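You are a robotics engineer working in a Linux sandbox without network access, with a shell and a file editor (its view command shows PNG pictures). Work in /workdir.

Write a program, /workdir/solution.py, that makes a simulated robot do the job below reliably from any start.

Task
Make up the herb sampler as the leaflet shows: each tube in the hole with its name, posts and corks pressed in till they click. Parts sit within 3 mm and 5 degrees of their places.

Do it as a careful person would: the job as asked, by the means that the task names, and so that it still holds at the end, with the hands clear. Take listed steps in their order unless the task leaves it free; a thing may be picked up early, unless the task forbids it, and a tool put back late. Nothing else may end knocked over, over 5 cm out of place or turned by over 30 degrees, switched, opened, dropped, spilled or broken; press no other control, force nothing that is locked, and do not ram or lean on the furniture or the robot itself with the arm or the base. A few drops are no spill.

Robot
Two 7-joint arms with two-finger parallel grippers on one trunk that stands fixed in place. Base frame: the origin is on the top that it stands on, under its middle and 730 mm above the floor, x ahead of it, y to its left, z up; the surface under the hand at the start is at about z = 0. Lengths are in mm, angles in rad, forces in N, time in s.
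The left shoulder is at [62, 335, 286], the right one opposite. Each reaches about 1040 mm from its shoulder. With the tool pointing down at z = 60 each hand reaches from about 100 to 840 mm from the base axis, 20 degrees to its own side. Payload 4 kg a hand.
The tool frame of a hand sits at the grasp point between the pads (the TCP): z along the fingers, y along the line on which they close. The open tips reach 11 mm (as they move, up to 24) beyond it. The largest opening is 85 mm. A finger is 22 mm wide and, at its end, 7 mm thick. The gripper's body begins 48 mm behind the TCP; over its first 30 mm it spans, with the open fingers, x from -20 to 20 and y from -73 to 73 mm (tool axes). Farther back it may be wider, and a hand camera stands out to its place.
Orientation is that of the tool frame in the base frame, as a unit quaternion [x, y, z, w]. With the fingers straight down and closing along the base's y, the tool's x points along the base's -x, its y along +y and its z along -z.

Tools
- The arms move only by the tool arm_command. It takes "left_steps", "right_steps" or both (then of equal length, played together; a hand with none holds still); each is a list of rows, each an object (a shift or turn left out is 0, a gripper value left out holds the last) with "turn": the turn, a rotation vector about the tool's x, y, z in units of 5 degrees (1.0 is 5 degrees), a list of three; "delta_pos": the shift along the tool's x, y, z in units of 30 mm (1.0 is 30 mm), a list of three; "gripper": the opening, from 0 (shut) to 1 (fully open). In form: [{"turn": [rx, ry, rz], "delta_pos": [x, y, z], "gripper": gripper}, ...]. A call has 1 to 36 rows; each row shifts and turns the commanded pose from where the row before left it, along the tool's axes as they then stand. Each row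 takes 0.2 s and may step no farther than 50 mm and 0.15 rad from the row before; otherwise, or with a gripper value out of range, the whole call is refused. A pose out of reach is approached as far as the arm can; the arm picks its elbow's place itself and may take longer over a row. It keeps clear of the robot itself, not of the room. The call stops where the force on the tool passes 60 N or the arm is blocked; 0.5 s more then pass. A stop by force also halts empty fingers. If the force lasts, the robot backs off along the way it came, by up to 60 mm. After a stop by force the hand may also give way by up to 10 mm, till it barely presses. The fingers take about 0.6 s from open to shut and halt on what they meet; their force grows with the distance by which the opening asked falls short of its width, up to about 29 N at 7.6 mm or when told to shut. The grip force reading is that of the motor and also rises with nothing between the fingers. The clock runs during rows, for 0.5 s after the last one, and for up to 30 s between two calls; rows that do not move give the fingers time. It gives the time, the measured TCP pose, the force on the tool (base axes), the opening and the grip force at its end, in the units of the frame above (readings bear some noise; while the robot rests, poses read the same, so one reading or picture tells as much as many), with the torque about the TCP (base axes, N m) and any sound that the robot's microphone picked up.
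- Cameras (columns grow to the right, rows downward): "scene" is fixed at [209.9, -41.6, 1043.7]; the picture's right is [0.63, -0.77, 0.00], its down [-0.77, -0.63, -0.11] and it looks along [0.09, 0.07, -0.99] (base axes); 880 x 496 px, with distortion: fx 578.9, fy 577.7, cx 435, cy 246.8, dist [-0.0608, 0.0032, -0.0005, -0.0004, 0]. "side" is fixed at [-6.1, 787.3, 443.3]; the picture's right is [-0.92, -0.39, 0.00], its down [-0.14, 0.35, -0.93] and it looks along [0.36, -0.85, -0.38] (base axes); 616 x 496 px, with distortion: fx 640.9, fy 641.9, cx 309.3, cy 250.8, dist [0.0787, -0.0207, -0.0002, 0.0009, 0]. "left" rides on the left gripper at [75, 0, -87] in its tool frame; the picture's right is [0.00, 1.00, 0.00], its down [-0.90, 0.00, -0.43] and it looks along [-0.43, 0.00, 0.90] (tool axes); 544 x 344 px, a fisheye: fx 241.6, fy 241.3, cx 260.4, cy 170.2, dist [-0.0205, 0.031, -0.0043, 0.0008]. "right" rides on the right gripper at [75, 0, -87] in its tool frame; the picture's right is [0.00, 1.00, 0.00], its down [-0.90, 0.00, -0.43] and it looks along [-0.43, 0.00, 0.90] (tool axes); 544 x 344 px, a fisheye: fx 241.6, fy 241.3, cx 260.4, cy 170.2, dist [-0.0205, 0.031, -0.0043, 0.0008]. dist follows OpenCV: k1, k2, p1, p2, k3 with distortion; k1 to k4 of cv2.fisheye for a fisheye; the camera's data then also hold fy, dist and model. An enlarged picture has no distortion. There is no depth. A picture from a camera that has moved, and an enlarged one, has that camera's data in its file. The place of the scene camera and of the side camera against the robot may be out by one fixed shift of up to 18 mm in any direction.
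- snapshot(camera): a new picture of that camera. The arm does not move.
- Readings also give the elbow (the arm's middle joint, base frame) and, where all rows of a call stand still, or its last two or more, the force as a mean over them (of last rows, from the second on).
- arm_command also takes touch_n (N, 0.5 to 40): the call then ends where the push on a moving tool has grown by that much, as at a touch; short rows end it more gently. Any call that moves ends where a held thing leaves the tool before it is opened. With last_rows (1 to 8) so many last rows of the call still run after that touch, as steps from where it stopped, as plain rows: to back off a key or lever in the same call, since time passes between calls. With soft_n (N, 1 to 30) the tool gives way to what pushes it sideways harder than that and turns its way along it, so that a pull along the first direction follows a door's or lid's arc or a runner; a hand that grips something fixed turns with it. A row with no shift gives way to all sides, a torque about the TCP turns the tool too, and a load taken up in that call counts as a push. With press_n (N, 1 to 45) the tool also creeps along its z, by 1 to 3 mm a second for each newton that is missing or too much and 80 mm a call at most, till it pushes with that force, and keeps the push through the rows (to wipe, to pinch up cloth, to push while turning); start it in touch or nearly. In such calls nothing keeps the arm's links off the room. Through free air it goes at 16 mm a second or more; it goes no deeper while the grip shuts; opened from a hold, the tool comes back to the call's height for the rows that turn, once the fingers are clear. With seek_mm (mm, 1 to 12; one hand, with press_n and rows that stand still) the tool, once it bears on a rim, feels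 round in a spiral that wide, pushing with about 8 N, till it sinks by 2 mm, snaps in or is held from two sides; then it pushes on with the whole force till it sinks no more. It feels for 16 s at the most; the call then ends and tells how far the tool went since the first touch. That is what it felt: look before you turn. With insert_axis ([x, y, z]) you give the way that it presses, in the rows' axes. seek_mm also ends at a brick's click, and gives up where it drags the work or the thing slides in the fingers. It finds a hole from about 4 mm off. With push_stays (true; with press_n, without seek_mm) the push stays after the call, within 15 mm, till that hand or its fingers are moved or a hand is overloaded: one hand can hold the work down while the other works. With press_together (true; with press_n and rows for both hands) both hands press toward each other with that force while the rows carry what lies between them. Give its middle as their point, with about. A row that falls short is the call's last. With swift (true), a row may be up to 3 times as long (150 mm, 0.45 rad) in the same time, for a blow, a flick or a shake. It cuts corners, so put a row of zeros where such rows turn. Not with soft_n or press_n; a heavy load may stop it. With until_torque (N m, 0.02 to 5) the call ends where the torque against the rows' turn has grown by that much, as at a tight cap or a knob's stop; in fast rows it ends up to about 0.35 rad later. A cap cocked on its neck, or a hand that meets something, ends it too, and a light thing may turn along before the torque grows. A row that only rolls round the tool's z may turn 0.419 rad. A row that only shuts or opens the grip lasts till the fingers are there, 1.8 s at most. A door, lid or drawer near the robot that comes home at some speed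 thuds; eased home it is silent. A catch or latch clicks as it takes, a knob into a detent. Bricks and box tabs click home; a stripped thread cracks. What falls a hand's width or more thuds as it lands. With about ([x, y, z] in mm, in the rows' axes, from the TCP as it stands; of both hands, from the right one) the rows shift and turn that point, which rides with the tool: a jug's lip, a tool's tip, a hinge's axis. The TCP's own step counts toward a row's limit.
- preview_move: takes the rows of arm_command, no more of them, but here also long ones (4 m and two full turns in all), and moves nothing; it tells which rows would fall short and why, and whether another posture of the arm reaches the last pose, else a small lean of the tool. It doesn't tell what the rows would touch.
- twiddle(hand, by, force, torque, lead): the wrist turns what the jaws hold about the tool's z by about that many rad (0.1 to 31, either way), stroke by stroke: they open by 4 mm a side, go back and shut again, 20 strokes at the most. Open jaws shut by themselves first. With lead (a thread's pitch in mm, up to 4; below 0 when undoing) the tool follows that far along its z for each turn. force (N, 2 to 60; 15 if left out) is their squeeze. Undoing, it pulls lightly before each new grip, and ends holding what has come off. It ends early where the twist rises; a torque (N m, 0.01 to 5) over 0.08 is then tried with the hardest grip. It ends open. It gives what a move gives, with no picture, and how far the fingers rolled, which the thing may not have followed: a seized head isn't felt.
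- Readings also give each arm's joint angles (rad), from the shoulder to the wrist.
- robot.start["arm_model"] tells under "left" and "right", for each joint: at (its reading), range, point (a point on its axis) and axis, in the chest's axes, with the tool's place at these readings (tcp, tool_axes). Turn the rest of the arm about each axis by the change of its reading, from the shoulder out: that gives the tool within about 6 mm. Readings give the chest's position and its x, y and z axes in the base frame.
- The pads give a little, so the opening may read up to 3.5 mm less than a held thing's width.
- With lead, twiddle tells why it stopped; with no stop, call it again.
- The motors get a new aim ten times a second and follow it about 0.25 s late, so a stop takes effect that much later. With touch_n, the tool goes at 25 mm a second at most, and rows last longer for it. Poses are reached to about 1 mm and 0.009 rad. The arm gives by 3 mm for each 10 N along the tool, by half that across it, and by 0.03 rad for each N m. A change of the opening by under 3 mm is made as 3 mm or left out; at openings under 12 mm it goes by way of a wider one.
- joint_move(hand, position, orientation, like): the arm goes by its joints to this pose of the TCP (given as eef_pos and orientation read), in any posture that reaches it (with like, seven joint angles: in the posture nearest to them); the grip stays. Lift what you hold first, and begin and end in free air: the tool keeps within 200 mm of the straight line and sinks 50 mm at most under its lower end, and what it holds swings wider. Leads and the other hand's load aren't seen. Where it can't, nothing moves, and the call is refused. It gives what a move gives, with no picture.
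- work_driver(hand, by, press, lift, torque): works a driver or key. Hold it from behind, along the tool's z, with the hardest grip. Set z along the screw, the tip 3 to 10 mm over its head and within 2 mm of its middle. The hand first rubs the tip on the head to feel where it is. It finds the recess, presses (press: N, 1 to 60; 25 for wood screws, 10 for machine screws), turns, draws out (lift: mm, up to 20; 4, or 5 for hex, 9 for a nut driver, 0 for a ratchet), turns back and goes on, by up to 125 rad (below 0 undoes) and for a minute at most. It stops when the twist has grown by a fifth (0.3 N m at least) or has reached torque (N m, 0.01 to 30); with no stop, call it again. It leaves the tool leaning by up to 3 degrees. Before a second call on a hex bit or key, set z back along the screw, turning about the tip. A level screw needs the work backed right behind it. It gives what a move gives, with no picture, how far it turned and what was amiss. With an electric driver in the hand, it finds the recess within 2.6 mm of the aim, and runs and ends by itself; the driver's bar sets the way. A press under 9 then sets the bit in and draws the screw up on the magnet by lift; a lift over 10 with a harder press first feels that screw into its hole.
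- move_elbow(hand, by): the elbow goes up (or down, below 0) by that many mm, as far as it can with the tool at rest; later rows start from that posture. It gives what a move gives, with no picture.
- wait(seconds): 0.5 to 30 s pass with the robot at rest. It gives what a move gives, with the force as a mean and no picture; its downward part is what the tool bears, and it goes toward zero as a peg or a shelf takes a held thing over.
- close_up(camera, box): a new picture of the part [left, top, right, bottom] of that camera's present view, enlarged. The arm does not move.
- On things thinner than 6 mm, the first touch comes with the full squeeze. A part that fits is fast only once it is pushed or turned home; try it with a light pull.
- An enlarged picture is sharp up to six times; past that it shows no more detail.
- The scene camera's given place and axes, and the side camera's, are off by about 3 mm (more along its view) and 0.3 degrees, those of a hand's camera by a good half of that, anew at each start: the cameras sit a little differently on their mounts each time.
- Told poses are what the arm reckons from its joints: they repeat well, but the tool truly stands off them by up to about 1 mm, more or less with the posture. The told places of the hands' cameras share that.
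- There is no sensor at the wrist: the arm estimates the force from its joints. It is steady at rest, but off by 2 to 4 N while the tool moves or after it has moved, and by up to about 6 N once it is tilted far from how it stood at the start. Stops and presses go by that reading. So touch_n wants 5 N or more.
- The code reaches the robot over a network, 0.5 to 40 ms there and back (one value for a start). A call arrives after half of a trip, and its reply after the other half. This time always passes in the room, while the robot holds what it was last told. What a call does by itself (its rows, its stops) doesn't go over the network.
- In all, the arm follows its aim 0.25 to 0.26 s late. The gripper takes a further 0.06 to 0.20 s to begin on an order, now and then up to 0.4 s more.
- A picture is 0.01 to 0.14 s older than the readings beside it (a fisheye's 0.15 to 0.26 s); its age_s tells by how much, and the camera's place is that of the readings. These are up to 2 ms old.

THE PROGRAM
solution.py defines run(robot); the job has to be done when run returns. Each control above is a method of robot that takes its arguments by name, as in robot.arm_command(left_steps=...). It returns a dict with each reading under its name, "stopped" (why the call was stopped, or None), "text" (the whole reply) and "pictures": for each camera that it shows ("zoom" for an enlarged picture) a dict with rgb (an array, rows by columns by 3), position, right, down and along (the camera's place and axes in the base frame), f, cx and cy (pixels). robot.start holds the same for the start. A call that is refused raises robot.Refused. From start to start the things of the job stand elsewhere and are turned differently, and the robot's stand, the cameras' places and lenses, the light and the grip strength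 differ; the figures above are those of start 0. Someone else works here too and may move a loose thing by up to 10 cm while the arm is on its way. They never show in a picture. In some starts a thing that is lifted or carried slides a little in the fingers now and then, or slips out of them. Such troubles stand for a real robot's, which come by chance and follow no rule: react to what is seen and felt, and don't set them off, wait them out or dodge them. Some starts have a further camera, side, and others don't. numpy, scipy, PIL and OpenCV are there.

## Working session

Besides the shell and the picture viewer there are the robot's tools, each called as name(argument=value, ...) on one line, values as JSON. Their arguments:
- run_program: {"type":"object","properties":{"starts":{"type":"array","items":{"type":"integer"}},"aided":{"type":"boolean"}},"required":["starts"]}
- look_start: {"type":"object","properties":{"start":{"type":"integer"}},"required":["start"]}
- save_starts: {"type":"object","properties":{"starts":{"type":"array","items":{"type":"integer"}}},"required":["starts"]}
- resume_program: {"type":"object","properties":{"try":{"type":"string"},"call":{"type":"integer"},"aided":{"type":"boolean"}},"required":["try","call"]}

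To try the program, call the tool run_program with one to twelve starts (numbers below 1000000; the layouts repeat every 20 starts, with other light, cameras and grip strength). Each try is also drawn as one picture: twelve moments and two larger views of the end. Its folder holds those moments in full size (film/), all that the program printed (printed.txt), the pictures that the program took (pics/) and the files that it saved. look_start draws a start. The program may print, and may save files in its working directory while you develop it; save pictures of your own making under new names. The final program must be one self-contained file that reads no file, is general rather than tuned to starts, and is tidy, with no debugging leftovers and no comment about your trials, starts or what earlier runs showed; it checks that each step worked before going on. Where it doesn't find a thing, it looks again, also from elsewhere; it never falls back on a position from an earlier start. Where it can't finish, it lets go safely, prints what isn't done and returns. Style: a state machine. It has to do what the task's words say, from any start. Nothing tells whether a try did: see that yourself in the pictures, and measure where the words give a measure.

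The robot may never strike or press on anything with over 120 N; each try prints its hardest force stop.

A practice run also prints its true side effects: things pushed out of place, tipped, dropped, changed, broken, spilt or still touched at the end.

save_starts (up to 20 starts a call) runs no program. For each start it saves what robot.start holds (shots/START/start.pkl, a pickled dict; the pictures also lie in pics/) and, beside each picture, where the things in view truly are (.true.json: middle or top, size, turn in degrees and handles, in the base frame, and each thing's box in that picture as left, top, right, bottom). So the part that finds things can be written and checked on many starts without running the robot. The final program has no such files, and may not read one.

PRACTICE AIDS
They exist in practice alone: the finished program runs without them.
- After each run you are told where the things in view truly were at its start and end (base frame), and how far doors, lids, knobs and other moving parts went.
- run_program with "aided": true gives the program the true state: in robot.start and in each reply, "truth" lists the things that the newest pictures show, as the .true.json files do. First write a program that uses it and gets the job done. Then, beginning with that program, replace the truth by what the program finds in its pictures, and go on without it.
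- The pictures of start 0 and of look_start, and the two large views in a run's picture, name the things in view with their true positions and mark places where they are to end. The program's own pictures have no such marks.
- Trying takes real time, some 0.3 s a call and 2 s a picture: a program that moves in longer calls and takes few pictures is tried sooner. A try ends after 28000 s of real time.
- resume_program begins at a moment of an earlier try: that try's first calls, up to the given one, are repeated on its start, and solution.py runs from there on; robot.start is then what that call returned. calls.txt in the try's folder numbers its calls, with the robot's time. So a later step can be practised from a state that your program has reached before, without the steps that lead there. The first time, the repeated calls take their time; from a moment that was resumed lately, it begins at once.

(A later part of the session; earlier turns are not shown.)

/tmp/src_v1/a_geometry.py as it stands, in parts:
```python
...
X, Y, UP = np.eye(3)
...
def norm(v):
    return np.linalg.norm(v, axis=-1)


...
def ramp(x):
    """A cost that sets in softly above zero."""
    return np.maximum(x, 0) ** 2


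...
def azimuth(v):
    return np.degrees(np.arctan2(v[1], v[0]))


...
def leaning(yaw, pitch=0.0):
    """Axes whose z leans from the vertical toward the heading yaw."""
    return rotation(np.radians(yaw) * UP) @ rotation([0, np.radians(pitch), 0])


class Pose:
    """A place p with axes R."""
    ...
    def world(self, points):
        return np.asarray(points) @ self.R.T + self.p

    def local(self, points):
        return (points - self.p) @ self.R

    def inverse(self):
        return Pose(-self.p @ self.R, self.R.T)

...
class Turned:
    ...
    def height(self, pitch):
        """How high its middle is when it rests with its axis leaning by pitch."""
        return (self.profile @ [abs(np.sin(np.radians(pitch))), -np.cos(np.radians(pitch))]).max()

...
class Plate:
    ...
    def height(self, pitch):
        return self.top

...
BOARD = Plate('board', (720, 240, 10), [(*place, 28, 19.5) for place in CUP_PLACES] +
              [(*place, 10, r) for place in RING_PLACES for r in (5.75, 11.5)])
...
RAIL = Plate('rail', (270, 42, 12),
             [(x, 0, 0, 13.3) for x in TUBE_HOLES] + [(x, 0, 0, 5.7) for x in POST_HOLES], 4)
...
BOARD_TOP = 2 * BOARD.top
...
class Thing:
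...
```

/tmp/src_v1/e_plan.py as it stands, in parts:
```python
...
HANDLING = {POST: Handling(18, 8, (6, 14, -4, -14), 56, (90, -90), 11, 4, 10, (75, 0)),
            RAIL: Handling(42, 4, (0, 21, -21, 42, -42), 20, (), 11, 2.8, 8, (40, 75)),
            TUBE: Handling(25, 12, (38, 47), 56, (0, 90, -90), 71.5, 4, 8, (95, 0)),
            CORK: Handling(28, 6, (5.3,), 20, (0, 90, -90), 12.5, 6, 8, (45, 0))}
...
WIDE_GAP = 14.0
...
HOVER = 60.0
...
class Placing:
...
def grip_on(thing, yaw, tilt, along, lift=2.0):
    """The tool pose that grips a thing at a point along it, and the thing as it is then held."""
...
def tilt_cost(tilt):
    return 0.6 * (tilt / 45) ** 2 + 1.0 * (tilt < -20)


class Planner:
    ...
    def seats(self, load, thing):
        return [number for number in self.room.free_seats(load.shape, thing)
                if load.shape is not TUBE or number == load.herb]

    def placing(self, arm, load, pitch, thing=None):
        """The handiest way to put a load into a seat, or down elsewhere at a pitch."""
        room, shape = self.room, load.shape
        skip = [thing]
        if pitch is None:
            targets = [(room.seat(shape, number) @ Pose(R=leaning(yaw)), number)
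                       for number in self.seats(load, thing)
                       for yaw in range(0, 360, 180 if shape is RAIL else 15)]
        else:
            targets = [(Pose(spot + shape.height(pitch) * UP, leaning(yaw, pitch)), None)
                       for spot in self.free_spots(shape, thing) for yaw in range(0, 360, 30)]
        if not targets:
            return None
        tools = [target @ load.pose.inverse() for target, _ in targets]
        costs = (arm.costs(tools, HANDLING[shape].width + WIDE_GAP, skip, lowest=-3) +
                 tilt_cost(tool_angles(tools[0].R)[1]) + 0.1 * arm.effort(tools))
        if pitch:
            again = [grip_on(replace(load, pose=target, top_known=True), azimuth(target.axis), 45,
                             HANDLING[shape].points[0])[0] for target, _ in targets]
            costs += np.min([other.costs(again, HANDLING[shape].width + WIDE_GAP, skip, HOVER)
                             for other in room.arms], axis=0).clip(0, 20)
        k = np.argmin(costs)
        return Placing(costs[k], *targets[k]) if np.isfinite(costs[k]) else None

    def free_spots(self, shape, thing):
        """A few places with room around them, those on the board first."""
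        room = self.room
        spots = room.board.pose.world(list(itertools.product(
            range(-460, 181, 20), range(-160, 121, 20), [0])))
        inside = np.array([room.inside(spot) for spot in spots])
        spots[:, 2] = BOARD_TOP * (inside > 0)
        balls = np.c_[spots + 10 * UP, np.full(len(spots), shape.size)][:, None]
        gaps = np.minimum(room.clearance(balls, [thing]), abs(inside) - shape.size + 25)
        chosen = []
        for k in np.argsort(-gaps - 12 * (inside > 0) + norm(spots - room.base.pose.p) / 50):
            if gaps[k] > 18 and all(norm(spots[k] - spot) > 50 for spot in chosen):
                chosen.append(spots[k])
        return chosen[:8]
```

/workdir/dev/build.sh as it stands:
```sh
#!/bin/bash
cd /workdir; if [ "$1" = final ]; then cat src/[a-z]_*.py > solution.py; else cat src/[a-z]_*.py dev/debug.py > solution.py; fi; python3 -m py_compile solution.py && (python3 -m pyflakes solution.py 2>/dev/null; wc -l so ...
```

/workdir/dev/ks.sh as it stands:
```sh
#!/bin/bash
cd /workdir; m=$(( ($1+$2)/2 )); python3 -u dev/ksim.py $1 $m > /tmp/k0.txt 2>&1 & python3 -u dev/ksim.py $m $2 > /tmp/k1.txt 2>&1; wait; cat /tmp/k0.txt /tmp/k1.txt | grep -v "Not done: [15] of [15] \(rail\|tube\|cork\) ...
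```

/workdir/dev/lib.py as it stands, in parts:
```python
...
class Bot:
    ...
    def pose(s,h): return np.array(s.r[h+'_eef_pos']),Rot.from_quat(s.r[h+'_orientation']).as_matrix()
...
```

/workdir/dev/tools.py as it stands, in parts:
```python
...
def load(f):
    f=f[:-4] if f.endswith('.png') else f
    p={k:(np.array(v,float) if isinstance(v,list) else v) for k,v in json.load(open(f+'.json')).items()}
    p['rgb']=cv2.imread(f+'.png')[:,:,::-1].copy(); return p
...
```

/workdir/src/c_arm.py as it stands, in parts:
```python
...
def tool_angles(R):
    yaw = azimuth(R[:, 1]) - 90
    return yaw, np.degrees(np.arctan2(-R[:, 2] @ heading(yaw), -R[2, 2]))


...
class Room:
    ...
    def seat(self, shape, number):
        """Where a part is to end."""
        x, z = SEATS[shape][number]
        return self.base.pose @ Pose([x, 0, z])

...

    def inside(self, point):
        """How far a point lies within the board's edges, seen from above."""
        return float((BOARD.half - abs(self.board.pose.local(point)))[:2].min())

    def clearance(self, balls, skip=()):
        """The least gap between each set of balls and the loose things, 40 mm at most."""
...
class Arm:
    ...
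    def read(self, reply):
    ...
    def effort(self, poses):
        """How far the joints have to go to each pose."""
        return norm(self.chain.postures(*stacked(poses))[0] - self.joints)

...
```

```bash
cd /workdir && python3 - <<'E'
p='src/e_plan.py'; s=open(p).read()
a=s.index("    def placing(self")
s=s[:a]+'''    def placing(self, arm, load, pitch, thing=None):
        """The handiest way to put a load into a seat, or down elsewhere at a pitch."""
        shape, opening = load.shape, HANDLING[load.shape].width + WIDE_GAP
        if pitch is None:
            options = [Placing(0, self.room.seat(shape, number) @ Pose(R=leaning(yaw)), number)
                       for number in self.seats(load, thing)
                       for yaw in range(0, 360, 180 if shape is RAIL else 15)]
            onward = 0
        else:
            options, onward = self.spare_places(shape, pitch, thing)
        if not options:
            return None
        tools = [option.target @ load.pose.inverse() for option in options]
        costs = (arm.costs(tools, opening, [thing], lowest=-3) + onward +
                 tilt_cost(tool_angles(tools[0].R)[1]) + 0.1 * arm.effort(tools))
        k = np.argmin(costs)
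        return replace(options[k], cost=costs[k]) if np.isfinite(costs[k]) else None

    def spare_places(self, shape, pitch, thing):
        """Ways to put a part down, and how handy it is to take it up from there."""
        handling = HANDLING[shape]
        options = [Placing(cost, Pose(spot + shape.height(pitch) * UP, leaning(yaw, pitch)), None)
                   for spot, cost in self.free_spots(shape, thing) for yaw in range(0, 360, 30)]
        costs = []
        for turn, tilt in ((0, 45), (180, -45)) if options and pitch else ():
            tools = [grip_on(Thing(shape, option.target), azimuth(option.target.axis) + turn, tilt,
                             handling.points[0])[0] for option in options]
            costs += [arm.costs(tools, handling.width + WIDE_GAP, [thing], HOVER) + tilt_cost(tilt)
                      for arm in self.room.arms]
        return options, np.min(costs or [0], axis=0).clip(0, 20) + [o.cost for o in options]

    def free_spots(self, shape, thing):
        """Places with room around them, and their costs: on the board and roomy is best."""
        room = self.room
        spots = room.board.pose.world(list(itertools.product(
            range(-460, 341, 10), range(-170, 121, 10), [0])))
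        inside = room.inside(spots)
        spots[:, 2] = BOARD_TOP * (inside > 0)
        balls = np.c_[spots + 10 * UP, np.full(len(spots), shape.size)][:, None]
        gaps = np.minimum(room.clearance(balls, [thing]), abs(inside) - shape.size + 15)
        costs = 3 * ramp(1 - gaps / 40) + (inside < 0) + norm(spots - room.base.pose.p) / 400
        free, chosen = gaps > 12, []
        while free.any() and len(chosen) < 20:
            k = np.argmin(np.where(free, costs, np.inf))
            chosen.append((spots[k], costs[k]))
            free &= norm(spots - spots[k]) > 55
        return chosen
'''
open(p,'w').write(s)
p='src/c_arm.py'; s=open(p).read()
def rep(a,b):
    global s
    assert s.count(a)==1,a
    s=s.replace(a,b)
rep('''    def inside(self, point):
        """How far a point lies within the board's edges, seen from above."""
        return float((BOARD.half - abs(self.board.pose.local(point)))[:2].min())''','''    def inside(self, points):
        """How far points lie within the board's edges, seen from above."""
        return (BOARD.half - abs(self.board.pose.local(points)))[..., :2].min(-1)''')
open(p,'w').write(s)
E
dev/ks.sh 0 16
```

```text
== 0 troubles 0 aside 3 jm 1 t 475 cpu 27 maxcost 20 worst 40 left [373. 422. 300.] [55.  0.] [ 85. 338. 706.]
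== 1 troubles 0 aside 3 jm 2 t 542 cpu 37 maxcost 21 worst 1 left [ 397. -163.  330.] [-164.   38.] [124.  82.
== 2 troubles 0 aside 5 jm 1 t 483 cpu 31 maxcost 18 worst 34 right [371.  34.  40.] [-30.  45.] [ 386. -175. 
== 3 troubles 0 aside 2 jm 1 t 419 cpu 23 maxcost 15 worst 40 left [372. 423. 300.] [54.  0.] [ 85. 338. 706.]
== 4 troubles 0 aside 2 jm 1 t 477 cpu 30 maxcost 20 worst 40 left [373. 422. 300.] [55.  0.] [ 85. 338. 706.]
== 5 troubles 0 aside 6 jm 1 t 568 cpu 39 maxcost 21 worst 40 left [373. 422. 300.] [55.  0.] [ 85. 338. 706.]
== 6 troubles 0 aside 3 jm 1 t 471 cpu 25 maxcost 19 worst 40 left [373. 422. 300.] [55.  0.] [ 85. 338. 706.]
== 7 troubles 0 aside 3 jm 1 t 503 cpu 31 maxcost 20 worst 34 left [288. 153.  72.] [-195.  -52.] [384. 201. 5
== 8 troubles 0 aside 4 jm 3 t 584 cpu 36 maxcost 26 worst 40 left [367. 423. 300.] [54.  0.] [ 80. 338. 706.]
== 9 troubles 0 aside 3 jm 1 t 488 cpu 26 maxcost 19 worst 40 left [374. 420. 300.] [55.  0.] [ 86. 338. 706.]
== 10 troubles 0 aside 3 jm 1 t 480 cpu 25 maxcost 20 worst 29 left [ 360. -194.   73.] [41. 52.] [364. 111. 4
== 11 troubles 0 aside 3 jm 1 t 458 cpu 22 maxcost 23 worst 40 left [374. 420. 300.] [55.  0.] [ 86. 338. 706.
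== 12 troubles 0 aside 3 jm 1 t 489 cpu 26 maxcost 20 worst 33 right [ 440. -142.   79.] [-240.  -45.] [ 378. 
== 13 troubles 0 aside 5 jm 1 t 554 cpu 38 maxcost 25 worst 33 left [430. 348.  79.] [-240.  -45.] [371. 235. 
== 14 troubles 0 aside 1 jm 1 t 413 cpu 22 maxcost 20 worst 40 left [373. 422. 300.] [55.  0.] [ 85. 338. 706.
== 15 troubles 0 aside 2 jm 1 t 481 cpu 32 maxcost 20 worst 32 left [334. -11. 102.] [15. 52.] [377. 169. 511.
```

```bash
cd /workdir && dev/build.sh && (nohup python3 -u dev/ksim.py 20 120 > /tmp/kbig.txt 2>&1 &) ; sleep 2
```

```text
1897 solution.py
```

run_program(starts=[111,114])

```text
start 111: the program ran to its end; ended at 901 s after 806 calls; force stops 0; side effects: none; picture: runs/031_start111/film.png
truly, at the start (base frame, mm): rack rail middle [416.0, 19.0, 16.0], turned 99.0 degrees; mint tube middle [330.0, 140.0, 68.0], turned -120.0 degrees; camomile tube middle [260.0, 260.0, 68.0], turned -105.0 degrees; hibiscus tube middle [330.0, 200.0, 68.0], turned -90.0 degrees; lavender tube middle [260.0, 200.0, 68.0], turned -75.0 degrees; marigold tube middle [260.0, 140.0, 68.0], turned -60.0 degrees; rack post middle [472.0, -268.0, 9.0], turned -20.0 degrees; rack post middle [285.0, -340.0, 19.0], turned 156.0 degrees; cork stopper middle [267.0, -253.0, 23.0], turned 158.0 degrees; cork stopper middle [378.0, -390.0, 23.0], turned 125.0 degrees; cork stopper middle [378.0, -318.0, 23.0], turned -59.0 degrees; cork stopper middle [466.0, -171.0, 13.0], turned -107.0 degrees; cork stopper middle [318.0, -394.0, 23.0], turned 147.0 degrees; herb sampler leaflet middle [585.0, -60.0, 133.0], turned -90.0 degrees; sampler board middle [330.0, -60.0, 19.0], turned -90.0 degrees; rack base middle [270.0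, -60.0, 21.0], turned -90.0 degrees
truly, at the end (base frame, mm): rack rail middle [270.0, -58.0, 86.0], turned 90.0 degrees; mint tube middle [269.0, 26.0, 78.0], turned -104.0 degrees; camomile tube middle [269.0, -16.0, 78.0], turned -15.0 degrees; hibiscus tube middle [270.0, -59.0, 78.0], turned 15.0 degrees; lavender tube middle [270.0, -100.0, 78.0], turned 30.0 degrees; marigold tube middle [269.0, -142.0, 78.0], turned 60.0 degrees; rack post middle [270.0, -177.0, 56.0], turned 145.0 degrees; rack post middle [269.0, 59.0, 56.0], turned 5.0 degrees; cork stopper middle [269.0, 26.0, 136.0], turned 129.0 degrees; cork stopper middle [269.0, -142.0, 136.0], turned -145.0 degrees; cork stopper middle [270.0, -100.0, 136.0], turned 5.0 degrees; cork stopper middle [269.0, -16.0, 136.0], turned -47.0 degrees; cork stopper middle [270.0, -59.0, 136.0], turned -136.0 degrees

start 114: the program ran to its end; ended at 781 s after 714 calls; force stops 0; side effects: none; picture: runs/031_start114/film.png
truly, at the start (base frame, mm): rack rail middle [390.0, 40.0, 16.0], turned -90.0 degrees; mint tube middle [330.0, 240.0, 68.0], turned -120.0 degrees; camomile tube middle [260.0, 360.0, 68.0], turned -105.0 degrees; hibiscus tube middle [330.0, 300.0, 68.0], turned -90.0 degrees; lavender tube middle [260.0, 300.0, 68.0], turned -75.0 degrees; marigold tube middle [260.0, 240.0, 68.0], turned -60.0 degrees; rack post middle [341.0, -59.0, 19.0], turned 153.0 degrees; rack post middle [363.0, -200.0, 19.0], turned 157.0 degrees; cork stopper middle [409.0, -293.0, 23.0], turned 25.0 degrees; cork stopper middle [338.0, -300.0, 23.0], turned -108.0 degrees; cork stopper middle [273.0, -237.0, 23.0], turned -75.0 degrees; cork stopper middle [448.0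, -1.0, 23.0], turned -65.0 degrees; cork stopper middle [286.0, -160.0, 23.0], turned -166.0 degrees; herb sampler leaflet middle [606.0, -15.0, 133.0], turned -94.0 degrees; sampler board middle [330.0, 40.0, 19.0], turned -90.0 degrees; rack base middle [270.0, 40.0, 21.0], turned -90.0 degrees
truly, at the end (base frame, mm): rack rail middle [270.0, 42.0, 86.0], turned -90.0 degrees; mint tube middle [269.0, 126.0, 78.0], turned -150.0 degrees; camomile tube middle [270.0, 83.0, 78.0], turned 151.0 degrees; hibiscus tube middle [270.0, 41.0, 78.0], turned -135.0 degrees; lavender tube middle [270.0, 0.0, 78.0], turned -150.0 degrees; marigold tube middle [270.0, -43.0, 78.0], turned 14.0 degrees; rack post middle [269.0, 159.0, 56.0], turned 18.0 degrees; rack post middle [270.0, -77.0, 56.0], turned -27.0 degrees; cork stopper middle [270.0, -43.0, 136.0], turned 101.0 degrees; cork stopper middle [270.0, 41.0, 136.0], turned 163.0 degrees; cork stopper middle [269.0, 126.0, 136.0], turned -179.0 degrees; cork stopper middle [270.0, 0.0, 136.0], turned -125.0 degrees; cork stopper middle [270.0, 83.0, 136.0], turned 58.0 degrees
```

run_program(starts=[115,116,117,118,119])

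```text
start 115: the program ran to its end; ended at 766 s after 711 calls; force stops 0; side effects: none; picture: runs/032_start115/film.png
truly, at the start (base frame, mm): rack rail middle [448.0, 213.0, 16.0], turned 87.0 degrees; mint tube middle [330.0, 290.0, 68.0], turned -120.0 degrees; camomile tube middle [260.0, 410.0, 68.0], turned -105.0 degrees; hibiscus tube middle [330.0, 350.0, 68.0], turned -90.0 degrees; lavender tube middle [260.0, 350.0, 68.0], turned -75.0 degrees; marigold tube middle [260.0, 290.0, 68.0], turned -60.0 degrees; rack post middle [496.0, -86.0, 9.0], turned 162.0 degrees; rack post middle [357.0, -258.0, 19.0], turned 170.0 degrees; cork stopper middle [385.0, -144.0, 23.0], turned -3.0 degrees; cork stopper middle [405.0, -241.0, 23.0], turned -27.0 degrees; cork stopper middle [298.0, -103.0, 23.0], turned -37.0 degrees; cork stopper middle [344.0, -34.0, 23.0], turned 138.0 degrees; cork stopper middle [326.0, -208.0, 23.0], turned 21.0 degrees; herb sampler leaflet middle [615.0, 76.0, 133.0], turned -86.0 degrees; sampler board middle [330.0, 90.0, 19.0], turned -90.0 degrees; rack base middle [270.0, 90.0, 21.0], turned -90.0 degrees
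truly, at the end (base frame, mm): rack rail middle [272.0, 90.0, 86.0], turned 90.0 degrees; mint tube middle [272.0, 174.0, 78.0], turned -135.0 degrees; camomile tube middle [272.0, 133.0, 78.0], turned 151.0 degrees; hibiscus tube middle [271.0, 90.0, 78.0], turned -134.0 degrees; lavender tube middle [272.0, 48.0, 78.0], turned -164.0 degrees; marigold tube middle [272.0, 6.0, 78.0], turned -63.0 degrees; rack post middle [272.0, -28.0, 56.0], turned 34.0 degrees; rack post middle [271.0, 208.0, 56.0], turned -84.0 degrees; cork stopper middle [272.0, 174.0, 136.0], turned 180.0 degrees; cork stopper middle [272.0, 48.0, 136.0], turned -131.0 degrees; cork stopper middle [271.0, 90.0, 136.0], turned -96.0 degrees; cork stopper middle [272.0, 6.0, 136.0], turned 168.0 degrees; cork stopper middle [272.0, 133.0, 136.0], turned -66.0 degrees

start 116: the program ran to its end; ended at 1585 s after 1474 calls; force stops 0; side effects: none; picture: runs/032_start116/film.png
truly, at the start (base frame, mm): rack rail middle [340.0, 40.0, 16.0], turned -90.0 degrees; mint tube middle [280.0, 240.0, 68.0], turned -120.0 degrees; camomile tube middle [210.0, 360.0, 68.0], turned -105.0 degrees; hibiscus tube middle [280.0, 300.0, 68.0], turned -90.0 degrees; lavender tube middle [210.0, 300.0, 68.0], turned -75.0 degrees; marigold tube middle [210.0, 240.0, 68.0], turned -60.0 degrees; rack post middle [333.0, -118.0, 19.0], turned 123.0 degrees; rack post middle [287.0, -258.0, 19.0], turned -105.0 degrees; cork stopper middle [370.0, -206.0, 23.0], turned -106.0 degrees; cork stopper middle [415.0, -258.0, 13.0], turned 78.0 degrees; cork stopper middle [218.0, -282.0, 23.0], turned -90.0 degrees; cork stopper middle [414.0, -131.0, 13.0], turned -100.0 degrees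; cork stopper middle [339.0, -315.0, 23.0], turned 3.0 degrees; herb sampler leaflet middle [570.0, 8.0, 133.0], turned -89.0 degrees; sampler board middle [280.0, 40.0, 19.0], turned -90.0 degrees; rack base middle [220.0, 40.0, 21.0], turned -90.0 degrees
truly, at the end (base frame, mm): rack rail middle [224.0, 38.0, 86.0], turned -90.0 degrees; mint tube middle [224.0, 121.0, 78.0], turned -150.0 degrees; camomile tube middle [224.0, 79.0, 78.0], turned 164.0 degrees; hibiscus tube middle [224.0, 38.0, 78.0], turned -135.0 degrees; lavender tube middle [224.0, -4.0, 78.0], turned -165.0 degrees; marigold tube middle [223.0, -46.0, 78.0], turned 15.0 degrees; rack post middle [224.0, 156.0, 56.0], turned -72.0 degrees; rack post middle [222.0, -80.0, 56.0], turned 28.0 degrees; cork stopper middle [223.0, -46.0, 136.0], turned -96.0 degrees; cork stopper middle [224.0, -4.0, 136.0], turned -29.0 degrees; cork stopper middle [224.0, 79.0, 136.0], turned 118.0 degrees; cork stopper middle [224.0, 121.0, 136.0], turned -15.0 degrees; cork stopper middle [224.0, 38.0, 136.0], turned -56.0 degrees
1189 carry: a cork slipped out of the fingers

start 117: the program ran to its end; ended at 993 s after 852 calls; force stops 0; side effects: none; picture: runs/032_start117/film.png
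truly, at the start (base frame, mm): rack rail middle [307.0, 74.0, 16.0], turned -90.0 degrees; mint tube middle [280.0, 240.0, 68.0], turned -120.0 degrees; camomile tube middle [210.0, 360.0, 68.0], turned -105.0 degrees; hibiscus tube middle [280.0, 300.0, 68.0], turned -90.0 degrees; lavender tube middle [210.0, 300.0, 68.0], turned -75.0 degrees; marigold tube middle [210.0, 240.0, 68.0], turned -60.0 degrees; rack post middle [323.0, -138.0, 19.0], turned 93.0 degrees; rack post middle [359.0, -267.0, 19.0], turned 129.0 degrees; cork stopper middle [391.0, -208.0, 23.0], turned -18.0 degrees; cork stopper middle [306.0, -285.0, 23.0], turned 151.0 degrees; cork stopper middle [205.0, -280.0, 23.0], turned -90.0 degrees; cork stopper middle [410.0, -129.0, 13.0], turned -101.0 degrees; cork stopper middle [241.0, -231.0, 23.0], turned -135.0 degrees; herb sampler leaflet middle [568.0, 35.0, 133.0], turned -90.0 degrees; sampler board middle [280.0, 40.0, 19.0], turned -90.0 degrees; rack base middle [220.0, 40.0, 21.0], turned -90.0 degrees
truly, at the end (base frame, mm): rack rail middle [222.0, 40.0, 86.0], turned -90.0 degrees; mint tube middle [222.0, 124.0, 78.0], turned -150.0 degrees; camomile tube middle [222.0, 82.0, 78.0], turned -164.0 degrees; hibiscus tube middle [222.0, 40.0, 78.0], turned -131.0 degrees; lavender tube middle [223.0, -2.0, 78.0], turned 0.0 degrees; marigold tube middle [223.0, -44.0, 78.0], turned 27.0 degrees; rack post middle [221.0, 158.0, 56.0], turned -76.0 degrees; rack post middle [223.0, -78.0, 56.0], turned 41.0 degrees; cork stopper middle [222.0, 40.0, 136.0], turned -108.0 degrees; cork stopper middle [223.0, -2.0, 136.0], turned 76.0 degrees; cork stopper middle [222.0, 124.0, 136.0], turned -150.0 degrees; cork stopper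 middle [223.0, -44.0, 136.0], turned 3.0 degrees; cork stopper middle [222.0, 82.0, 136.0], turned 119.0 degrees
70 approach: the post is not where it was

start 118: the program ran to its end; ended at 828 s after 727 calls; force stops 0; side effects: none; picture: runs/032_start118/film.png
truly, at the start (base frame, mm): rack rail middle [412.0, 258.0, 16.0], turned 97.0 degrees; mint tube middle [330.0, 290.0, 68.0], turned -120.0 degrees; camomile tube middle [260.0, 410.0, 68.0], turned -105.0 degrees; hibiscus tube middle [330.0, 350.0, 68.0], turned -90.0 degrees; lavender tube middle [260.0, 350.0, 68.0], turned -75.0 degrees; marigold tube middle [260.0, 290.0, 68.0], turned -60.0 degrees; rack post middle [366.0, -2.0, 19.0], turned 133.0 degrees; rack post middle [439.0, -253.0, 19.0], turned -156.0 degrees; cork stopper middle [399.0, -146.0, 23.0], turned -172.0 degrees; cork stopper middle [255.0, -170.0, 23.0], turned -90.0 degrees; cork stopper middle [288.0, -226.0, 23.0], turned 134.0 degrees; cork stopper middle [440.0, -85.0, 23.0], turned 40.0 degrees; cork stopper middle [302.0, -102.0, 23.0], turned -85.0 degrees; herb sampler leaflet middle [629.0, 38.0, 133.0], turned -90.0 degrees; sampler board middle [330.0, 90.0, 19.0], turned -90.0 degrees; rack base middle [270.0, 90.0, 21.0], turned -90.0 degrees
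truly, at the end (base frame, mm): rack rail middle [270.0, 91.0, 86.0], turned 90.0 degrees; mint tube middle [271.0, 174.0, 78.0], turned -132.0 degrees; camomile tube middle [270.0, 132.0, 78.0], turned 164.0 degrees; hibiscus tube middle [270.0, 90.0, 78.0], turned -136.0 degrees; lavender tube middle [270.0, 48.0, 78.0], turned -166.0 degrees; marigold tube middle [270.0, 7.0, 78.0], turned -46.0 degrees; rack post middle [271.0, 208.0, 56.0], turned -12.0 degrees; rack post middle [269.0, -28.0, 56.0], turned -10.0 degrees; cork stopper middle [270.0, 90.0, 136.0], turned 25.0 degrees; cork stopper middle [270.0, 132.0, 136.0], turned 132.0 degrees; cork stopper middle [271.0, 174.0, 136.0], turned 27.0 degrees; cork stopper middle [270.0, 7.0, 136.0], turned 70.0 degrees; cork stopper middle [270.0, 48.0, 136.0], turned 124.0 degrees

start 119: the program ran to its end; ended at 957 s after 838 calls; force stops 0; side effects: none; picture: runs/032_start119/film.png
truly, at the start (base frame, mm): rack rail middle [390.0, 40.0, 16.0], turned -90.0 degrees; mint tube middle [330.0, 240.0, 68.0], turned -120.0 degrees; camomile tube middle [260.0, 360.0, 68.0], turned -105.0 degrees; hibiscus tube middle [330.0, 300.0, 68.0], turned -90.0 degrees; lavender tube middle [260.0, 300.0, 68.0], turned -75.0 degrees; marigold tube middle [260.0, 240.0, 68.0], turned -60.0 degrees; rack post middle [312.0, -129.0, 19.0], turned 143.0 degrees; rack post middle [428.0, -313.0, 19.0], turned 164.0 degrees; cork stopper middle [356.0, -293.0, 23.0], turned -72.0 degrees; cork stopper middle [425.0, -259.0, 23.0], turned 180.0 degrees; cork stopper middle [271.0, -316.0, 23.0], turned -115.0 degrees; cork stopper middle [471.0, -80.0, 13.0], turned 94.0 degrees;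 cork stopper middle [332.0, -184.0, 23.0], turned -131.0 degrees; herb sampler leaflet middle [593.0, 93.0, 133.0], turned -91.0 degrees; sampler board middle [330.0, 40.0, 19.0], turned -90.0 degrees; rack base middle [270.0, 40.0, 21.0], turned -90.0 degrees
truly, at the end (base frame, mm): rack rail middle [271.0, 41.0, 86.0], turned -90.0 degrees; mint tube middle [271.0, 125.0, 78.0], turned -136.0 degrees; camomile tube middle [271.0, 83.0, 78.0], turned 151.0 degrees; hibiscus tube middle [271.0, 42.0, 78.0], turned -134.0 degrees; lavender tube middle [270.0, -1.0, 78.0], turned -149.0 degrees; marigold tube middle [271.0, -43.0, 78.0], turned -30.0 degrees; rack post middle [271.0, -77.0, 56.0], turned -5.0 degrees; rack post middle [271.0, 159.0, 56.0], turned -72.0 degrees; cork stopper middle [270.0, -1.0, 136.0], turned -148.0 degrees; cork stopper middle [271.0, -43.0, 136.0], turned -106.0 degrees; cork stopper middle [271.0, 83.0, 136.0], turned 170.0 degrees; cork stopper middle [271.0, 125.0, 136.0], turned -100.0 degrees; cork stopper middle [271.0, 42.0, 136.0], turned 124.0 degrees
```

```bash
cd /workdir && grep -v "^       F\|CHOOSE\|APPROACH\|CARRY\|GRASP\|SET_DOWN\|INSERT\|PRESS\|feel 10N.*[^H] $\|feel 7N" runs/032_start116/log.txt | awk '/plan/{p=$0;next} /seen/{s=$0;next} /placing/{print p; print s}1' | sed -n '14,400p' | grep -v "^    load\|mouth" | cut -c1-125 | head -150
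```

```text
    cork [ 416.2 -133.9   13.4] tilt 68.0 az -9 sc 0.52 
23 t10 c14 CALIBRATE
    fix [  0.24   3.69 -10.18] [array([-1.06,  1.6 , -0.71]), array([-3.02,  1.58,  2.28])] base [219.8  40.   21. ] tilt 0.0
    plan 10.7 left [ 338.7 -114.9   37.2] (33,38) open 25 post [ 333.6 -118.1   18.3] tilt 90.0 az -147 sc 0.68 herb None
    seen post [ 333.6 -118.1   18.3] tilt 90.0 az -147 sc 0.79 moved [-1.5  0.7 -0.7] 
    placing 2.5 seat 0 [229.1 141.6  62.3] (-240,-52)
    rack [ 0.25 -0.57  0.  ] 0.19 deg sc 0.91
    feel 10N from [ 0.01  0.71 21.1 ] to [0.41 0.11 8.3 ] TOUCH
       heard: snap
    feel 24N from [-0.34  0.48 21.11] to [ 0.06 -0.42 13.81] TOUCH
    plan 20.3 right [ 296.8 -260.2   38.2] (-15,15) open 32 post [ 286.9 -257.6   18.9] tilt 90.0 az -15 sc 0.76 herb None
    seen post [ 286.9 -257.6   18.9] tilt 90.0 az -15 sc 0.79 moved [-2.1  0.9 -0.1] 
    placing 4.2 seat None [ 300.6 -265.4   38.6] (-30,15)
    plan 19.5 right [ 301.6 -265.6   38.2] (-30,15) open 32 post [ 292.7 -260.5   19. ] tilt 90.0 az -30 sc 0.65 herb None
    seen post [ 292.7 -260.5   19. ] tilt 90.0 az -30 sc 0.80 moved [ 1.  -0.2 -0. ] 
    placing 4.2 seat None [ 301.  -265.6   38.4] (-30,15)
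    plan 19.5 right [ 300.9 -264.9   38.2] (-30,15) open 32 post [ 292.1 -259.9   19. ] tilt 90.0 az -30 sc 0.65 herb None
    seen post [ 292.1 -259.9   19. ] tilt 90.0 az -30 sc 0.81 moved [ 0.3  0.4 -0. ] 
    placing 4.2 seat None [ 300.3 -265.2   37.5] (-30,15)
    plan 19.5 right [ 301.1 -265.6   38.3] (-30,15) open 32 post [ 292.3 -260.5   19. ] tilt 90.0 az -30 sc 0.62 herb None
    seen post [ 292.3 -260.5   19. ] tilt 90.0 az -30 sc 0.82 moved [ 0.5 -0.2  0. ] 
    placing 4.2 seat None [ 300.2 -265.2   38.1] (-30,15)
    plan 19.5 right [ 301.2 -265.1   38.1] (-30,15) open 32 post [ 292.3 -260.1   18.8] tilt 90.0 az -30 sc 0.65 herb None
    seen post [ 292.3 -260.1   18.8] tilt 90.0 az -30 sc 0.82 moved [ 0.6  0.3 -0.2] 
    placing 4.2 seat None [ 300.5 -265.3   38.5] (-30,15)
    plan 19.5 right [ 301.5 -266.3   38.2] (-30,15) open 32 post [ 292.7 -261.2   18.9] tilt 90.0 az -30 sc 0.65 herb None
    seen post [ 292.7 -261.2   18.9] tilt 90.0 az -30 sc 0.83 moved [ 0.9 -0.9 -0.1] 
    placing 4.2 seat None [ 300.8 -265.5   38.8] (-30,15)
    plan 19.5 right [ 300.6 -265.4   38.2] (-30,15) open 32 post [ 291.7 -260.3   19. ] tilt 90.0 az -30 sc 0.64 herb None
    seen post [ 291.7 -260.3   19. ] tilt 90.0 az -30 sc 0.80 moved [-0.  0. -0.] 
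    placing 4.2 seat None [ 300.3 -265.2   37.4] (-30,15)
    plan 19.5 right [ 301.1 -265.7   38.2] (-30,15) open 32 post [ 292.3 -260.6   18.9] tilt 90.0 az -30 sc 0.63 herb None
    seen post [ 292.3 -260.6   18.9] tilt 90.0 az -30 sc 0.80 moved [ 0.5 -0.3 -0.1] 
    placing 4.2 seat None [ 300.9 -265.6   38.5] (-30,15)
    plan 19.4 right [ 302.3 -265.4   37.9] (-30,15) open 32 post [ 293.5 -260.2   18.7] tilt 90.0 az -30 sc 0.63 herb None
    seen post [ 293.5 -260.2   18.7] tilt 90.0 az -30 sc 0.81 moved [ 1.7  0.1 -0.3] 
    placing 4.2 seat None [ 300.3 -265.3   38.8] (-30,15)
    plan 19.5 right [ 298.5 -269.7   38.3] (-30,15) open 32 post [ 289.6 -264.6   19.1] tilt 90.0 az -30 sc 0.64 herb None
    seen post [ 289.6 -264.6   19.1] tilt 90.0 az -30 sc 0.78 moved [-2.1 -4.3  0.1] 
    placing 4.3 seat None [ 299.9 -265.    38.4] (-30,15)
    plan 19.4 right [ 302.4 -262.6   38.3] (-30,15) open 32 post [ 293.5 -257.6   19.1] tilt 90.0 az -30 sc 0.64 herb None
    seen post [ 293.5 -257.6   19.1] tilt 90.0 az -30 sc 0.82 moved [1.8 2.7 0.1] 
    placing 4.2 seat None [ 300.6 -265.4   38.3] (-30,15)
    plan 19.5 right [ 298.7 -269.4   38.3] (-30,15) open 32 post [ 289.9 -264.3   19. ] tilt 90.0 az -30 sc 0.63 herb None
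    seen post [ 289.9 -264.3   19. ] tilt 90.0 az -30 sc 0.79 moved [-1.9 -4.   0. ] 
    placing 4.2 seat None [ 300.8 -265.5   37.9] (-30,15)
    plan 19.5 right [ 301.  -265.5   38. ] (-30,15) open 32 post [ 292.1 -260.4   18.8] tilt 90.0 az -30 sc 0.65 herb None
    seen post [ 292.1 -260.4   18.8] tilt 90.0 az -30 sc 0.83 moved [ 0.4 -0.1 -0.2] 
    placing 4.2 seat None [ 301.2 -265.7   37.7] (-30,15)
    plan 19.5 right [ 300.6 -266.4   38.1] (-30,15) open 32 post [ 291.8 -261.3   18.9] tilt 90.0 az -30 sc 0.66 herb None
    seen post [ 291.8 -261.3   18.9] tilt 90.0 az -30 sc 0.80 moved [ 0.1 -0.9 -0.1] 
    placing 4.3 seat None [ 299.8 -264.9   38.5] (-30,15)
    plan 19.5 right [ 300.6 -265.2   38. ] (-30,15) open 32 post [ 291.8 -260.1   18.7] tilt 90.0 az -30 sc 0.64 herb None
    seen post [ 291.8 -260.1   18.7] tilt 90.0 az -30 sc 0.83 moved [ 0.   0.2 -0.3] 
    placing 4.2 seat None [ 300.6 -265.4   38.3] (-30,15)
    plan 19.5 right [ 301.7 -266.3   38.1] (-30,15) open 32 post [ 292.9 -261.2   18.9] tilt 90.0 az -30 sc 0.66 herb None
    seen post [ 292.9 -261.2   18.9] tilt 90.0 az -30 sc 0.80 moved [ 1.1 -0.9 -0.1] 
    placing 4.2 seat None [ 301.  -265.6   38. ] (-30,15)
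    plan 19.5 right [ 301.7 -266.    38.1] (-30,15) open 32 post [ 292.9 -260.8   18.9] tilt 90.0 az -30 sc 0.64 herb None
    seen post [ 292.9 -260.8   18.9] tilt 90.0 az -30 sc 0.83 moved [ 1.1 -0.5 -0.1] 
    placing 4.2 seat None [ 301.  -265.7   37.8] (-30,15)
    plan 19.5 right [ 300.8 -265.4   38.2] (-30,15) open 32 post [ 292.  -260.3   19. ] tilt 90.0 az -30 sc 0.64 herb None
    seen post [ 292.  -260.3   19. ] tilt 90.0 az -30 sc 0.78 moved [ 0.2 -0.  -0. ] 
    placing 4.2 seat None [ 300.4 -265.3   38.4] (-30,15)
    plan 19.5 right [ 300.9 -265.6   38.1] (-30,15) open 32 post [ 292.  -260.5   18.9] tilt 90.0 az -30 sc 0.65 herb None
    seen post [ 292.  -260.5   18.9] tilt 90.0 az -30 sc 0.82 moved [ 0.3 -0.2 -0.1] 
    placing 4.2 seat None [ 301.1 -265.7   38.1] (-30,15)
    plan 19.5 right [ 301.3 -265.7   38.1] (-30,15) open 32 post [ 292.5 -260.6   18.9] tilt 90.0 az -30 sc 0.66 herb None
    seen post [ 292.5 -260.6   18.9] tilt 90.0 az -30 sc 0.83 moved [ 0.7 -0.3 -0.1] 
    placing 4.2 seat None [ 301.2 -265.8   37.8] (-30,15)
    plan 19.5 right [ 300.4 -265.7   38.2] (-30,15) open 32 post [ 291.5 -260.6   19. ] tilt 90.0 az -30 sc 0.64 herb None
    seen post [ 291.5 -260.6   19. ] tilt 90.0 az -30 sc 0.80 moved [-0.2 -0.3 -0. ] 
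    placing 4.2 seat None [ 300.3 -265.2   38.1] (-30,15)
    plan 19.4 right [ 300.7 -264.8   38.3] (-30,15) open 32 post [ 291.9 -259.7   19.1] tilt 90.0 az -30 sc 0.63 herb None
    seen post [ 291.9 -259.7   19.1] tilt 90.0 az -30 sc 0.82 moved [0.1 0.6 0.1] 
    placing 4.2 seat None [ 300.8 -265.5   37.8] (-30,15)
    plan 19.4 right [ 301.2 -265.5   38.2] (-30,15) open 32 post [ 292.4 -260.4   19. ] tilt 90.0 az -30 sc 0.63 herb None
    seen post [ 292.4 -260.4   19. ] tilt 90.0 az -30 sc 0.83 moved [ 0.6 -0.1 -0. ] 
    placing 4.2 seat None [ 300.6 -265.4   37.9] (-30,15)
    plan 19.5 right [ 300.1 -265.8   38.2] (-30,15) open 32 post [ 291.2 -260.7   19. ] tilt 90.0 az -30 sc 0.66 herb None
    seen post [ 291.2 -260.7   19. ] tilt 90.0 az -30 sc 0.80 moved [-0.5 -0.4 -0. ] 
    placing 4.2 seat None [ 300.7 -265.5   38.6] (-30,15)
    plan 19.5 right [ 300.3 -265.8   38.1] (-30,15) open 32 post [ 291.4 -260.7   18.8] tilt 90.0 az -30 sc 0.64 herb None
    seen post [ 291.4 -260.7   18.8] tilt 90.0 az -30 sc 0.80 moved [-0.4 -0.4 -0.2] 
    placing 4.2 seat None [ 300.8 -265.5   38.4] (-30,15)
    plan 19.5 right [ 301.  -265.7   38.1] (-30,15) open 32 post [ 292.2 -260.6   18.9] tilt 90.0 az -30 sc 0.65 herb None
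    seen post [ 292.2 -260.6   18.9] tilt 90.0 az -30 sc 0.82 moved [ 0.4 -0.3 -0.1] 
    placing 4.2 seat None [ 300.5 -265.4   38.1] (-30,15)
    plan 19.5 right [ 301.  -264.7   38.1] (-30,15) open 32 post [ 292.2 -259.5   18.9] tilt 90.0 az -30 sc 0.62 herb None
    seen post [ 292.2 -259.5   18.9] tilt 90.0 az -30 sc 0.81 moved [ 0.4  0.8 -0.1] 
    placing 4.2 seat None [ 300.7 -265.5   37.7] (-30,15)
    plan 19.5 right [ 300.9 -265.7   38.3] (-30,15) open 32 post [ 292.1 -260.7   19. ] tilt 90.0 az -30 sc 0.64 herb None
    seen post [ 292.1 -260.7   19. ] tilt 90.0 az -30 sc 0.78 moved [ 0.3 -0.4  0. ] 
    placing 4.2 seat None [ 300.3 -265.2   39. ] (-30,15)
    plan 19.5 right [ 299.6 -266.5   38.1] (-30,15) open 32 post [ 290.8 -261.4   18.8] tilt 90.0 az -30 sc 0.65 herb None
    seen post [ 290.8 -261.4   18.8] tilt 90.0 az -30 sc 0.85 moved [-1.  -1.1 -0.2] 
    placing 4.2 seat None [ 300.7 -265.5   37.8] (-30,15)
    plan 19.4 right [ 301.7 -264.4   37.9] (-30,15) open 32 post [ 292.8 -259.3   18.7] tilt 90.0 az -30 sc 0.64 herb None
    seen post [ 292.8 -259.3   18.7] tilt 90.0 az -30 sc 0.84 moved [ 1.1  1.  -0.3] 
    placing 4.2 seat None [ 300.3 -265.3   38.9] (-30,15)
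    plan 19.5 right [ 300.6 -266.1   38.2] (-30,15) open 32 post [ 291.8 -261.    19. ] tilt 90.0 az -30 sc 0.65 herb None
    seen post [ 291.8 -261.    19. ] tilt 90.0 az -30 sc 0.82 moved [ 0.  -0.7 -0. ] 
    placing 4.2 seat None [ 300.4 -265.3   38.3] (-30,15)
    plan 19.5 right [ 300.3 -265.9   37.9] (-30,15) open 32 post [ 291.5 -260.8   18.7] tilt 90.0 az -30 sc 0.66 herb None
    seen post [ 291.5 -260.8   18.7] tilt 90.0 az -30 sc 0.85 moved [-0.3 -0.5 -0.3] 
    placing 4.2 seat None [ 300.8 -265.5   39.4] (-30,15)
    plan 19.5 right [ 301.7 -265.    37.9] (-30,15) open 32 post [ 292.9 -259.9   18.6] tilt 90.0 az -30 sc 0.65 herb None
    seen post [ 292.9 -259.9   18.6] tilt 90.0 az -30 sc 0.81 moved [ 1.1  0.4 -0.4] 
    placing 4.3 seat None [ 299.5 -264.8   38.7] (-30,15)
    plan 19.5 right [ 301.3 -265.6   37.9] (-30,15) open 32 post [ 292.4 -260.5   18.7] tilt 90.0 az -30 sc 0.65 herb None
    seen post [ 292.4 -260.5   18.7] tilt 90.0 az -30 sc 0.85 moved [ 0.7 -0.2 -0.3] 
    placing 4.3 seat None [ 300.1 -265.1   37.9] (-30,15)
    plan 5.6 right [ 315.8 -268.3   38. ] (-30,38) open 32 post [ 295.1 -256.2   19.1] tilt 90.0 az -30 sc 0.64 herb None
    seen post [ 295.1 -256.2   19.1] tilt 90.0 az -30 sc 0.81 moved [3.3 4.1 0.1] 
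    placing 2.1 seat 1 [236.  -87.9  80.1] (-210,-52)
    rack [-0.17  1.3   0.  ] 0.04 deg sc 0.83
    feel 10N from [-0.06 -0.47 21.34] to [ 0.24 -0.67  8.74] TOUCH
       heard: snap
    feel 24N from [-0.57 -0.72 22.31] to [ 0.93  1.08 13.71] TOUCH
826 t847 c160 INSPECT
    plan 0.6 right [339.7  40.4  34.4] (-90,0) open 56 rail [339.7  40.4  16.1] tilt 0.0 az -90 sc 0.94 herb None
    seen rail [339.7  40.4  16.1] tilt 0.0 az -90 sc 0.95 moved [-1.8  0.3  0.1] 
    placing 0.2 seat 0 [219.6  40.2 104.3] (-90,0)
    rack [ 0.29 -0.29  0.  ] 0.05 deg sc 0.81
    feel 8N from [ 0.51  0.1  20.61] to [0.31 0.2  6.61] TOUCH
855 t876 c161 INSPECT
    seat 0 rail ('0.84', True, False, array([0., 0., 0.]))
    plan 1.0 left [283.6 237.8 116.9] (-210,-15) open 39 tube [280.9 239.4  67.4] tilt 0.0 az 0 sc 0.54 herb 0
    seen tube [280.9 239.4  67.4] tilt 0.0 az 0 sc 0.62 moved [ 1.  -0.7 -0.1] [ 16.  53. 105. 165.  72.]
    placing 0.3 seat 0 [222.1 120.6 127.2] (-240,-15)
    rack [ 0.53 -0.67  0.  ] 0.14 deg sc 0.87
    feel 8N from [ 0.   -0.46 80.97] to [ 0.1  -1.16 15.47] TOUCH
    plan 1.0 left [283.6 237.8 116.9] (-210,-15) open 39 tube [280.9 239.4  67.4] tilt 0.0 az 0 sc 0.54 herb 0
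    seen tube [280.9 239.4  67.4] tilt 0.0 az 0 sc 0.62 moved [ 1.  -0.7 -0.1] [ 16.  53. 105. 165.  72.]
    placing 0.2 seat 0 [223.8 119.1 128.5] (-240,-14)
    rack [ 0.57 -0.84  0.  ] 0.02 deg sc 0.85
    feel 8N from [ 0.32 -0.09 81.52] to [0.12 0.01 4.72] TOUCH
    plan 1.1 left [283.7 298.5 116.9] (-195,-15) open 39 tube [280.7 299.3  67.3] tilt 0.0 az 0 sc 0.57 herb 2
    seen tube [280.7 299.3  67.3] tilt 0.0 az 0 sc 0.63 moved [ 0.9 -0.8 -0.2] [117.  49.   4.  93.  29.]
    placing 0.2 seat 2 [223.5  35.9 127.8] (-225,-15)
    rack [0.92 0.05 0.  ] 0.08 deg sc 0.86
    feel 8N from [-0.23 -0.95 80.83] to [ 1.27  0.55 15.33] TOUCH
    plan 1.1 left [283.7 298.5 116.9] (-195,-15) open 39 tube [280.7 299.3  67.3] tilt 0.0 az 0 sc 0.57 herb 2
    seen tube [280.7 299.3  67.3] tilt 0.0 az 0 sc 0.63 moved [ 0.9 -0.8 -0.2] [117.  49.   4.  93.  29.]
    placing 0.1 seat 2 [224.2  35.2 128.6] (-240,-15)
    rack [ 0.26 -0.13  0.  ] 0.01 deg sc 0.83
    feel 8N from [-0.22  0.18 81.09] to [-0.32 -0.92 15.69] TOUCH
    feel 8N from [ 0.38 -0.22 80.29] to [-0.32 -0.72 15.59] TOUCH
    feel 8N from [ 0.18  0.38 80.99] to [ 0.38 -1.22  5.19] TOUCH
    plan 2.3 left [213.3 237.4 116.9] (-210,-15) open 39 tube [210.7 239.   67.4] tilt 0.0 az 0 sc 0.64 herb 4
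```

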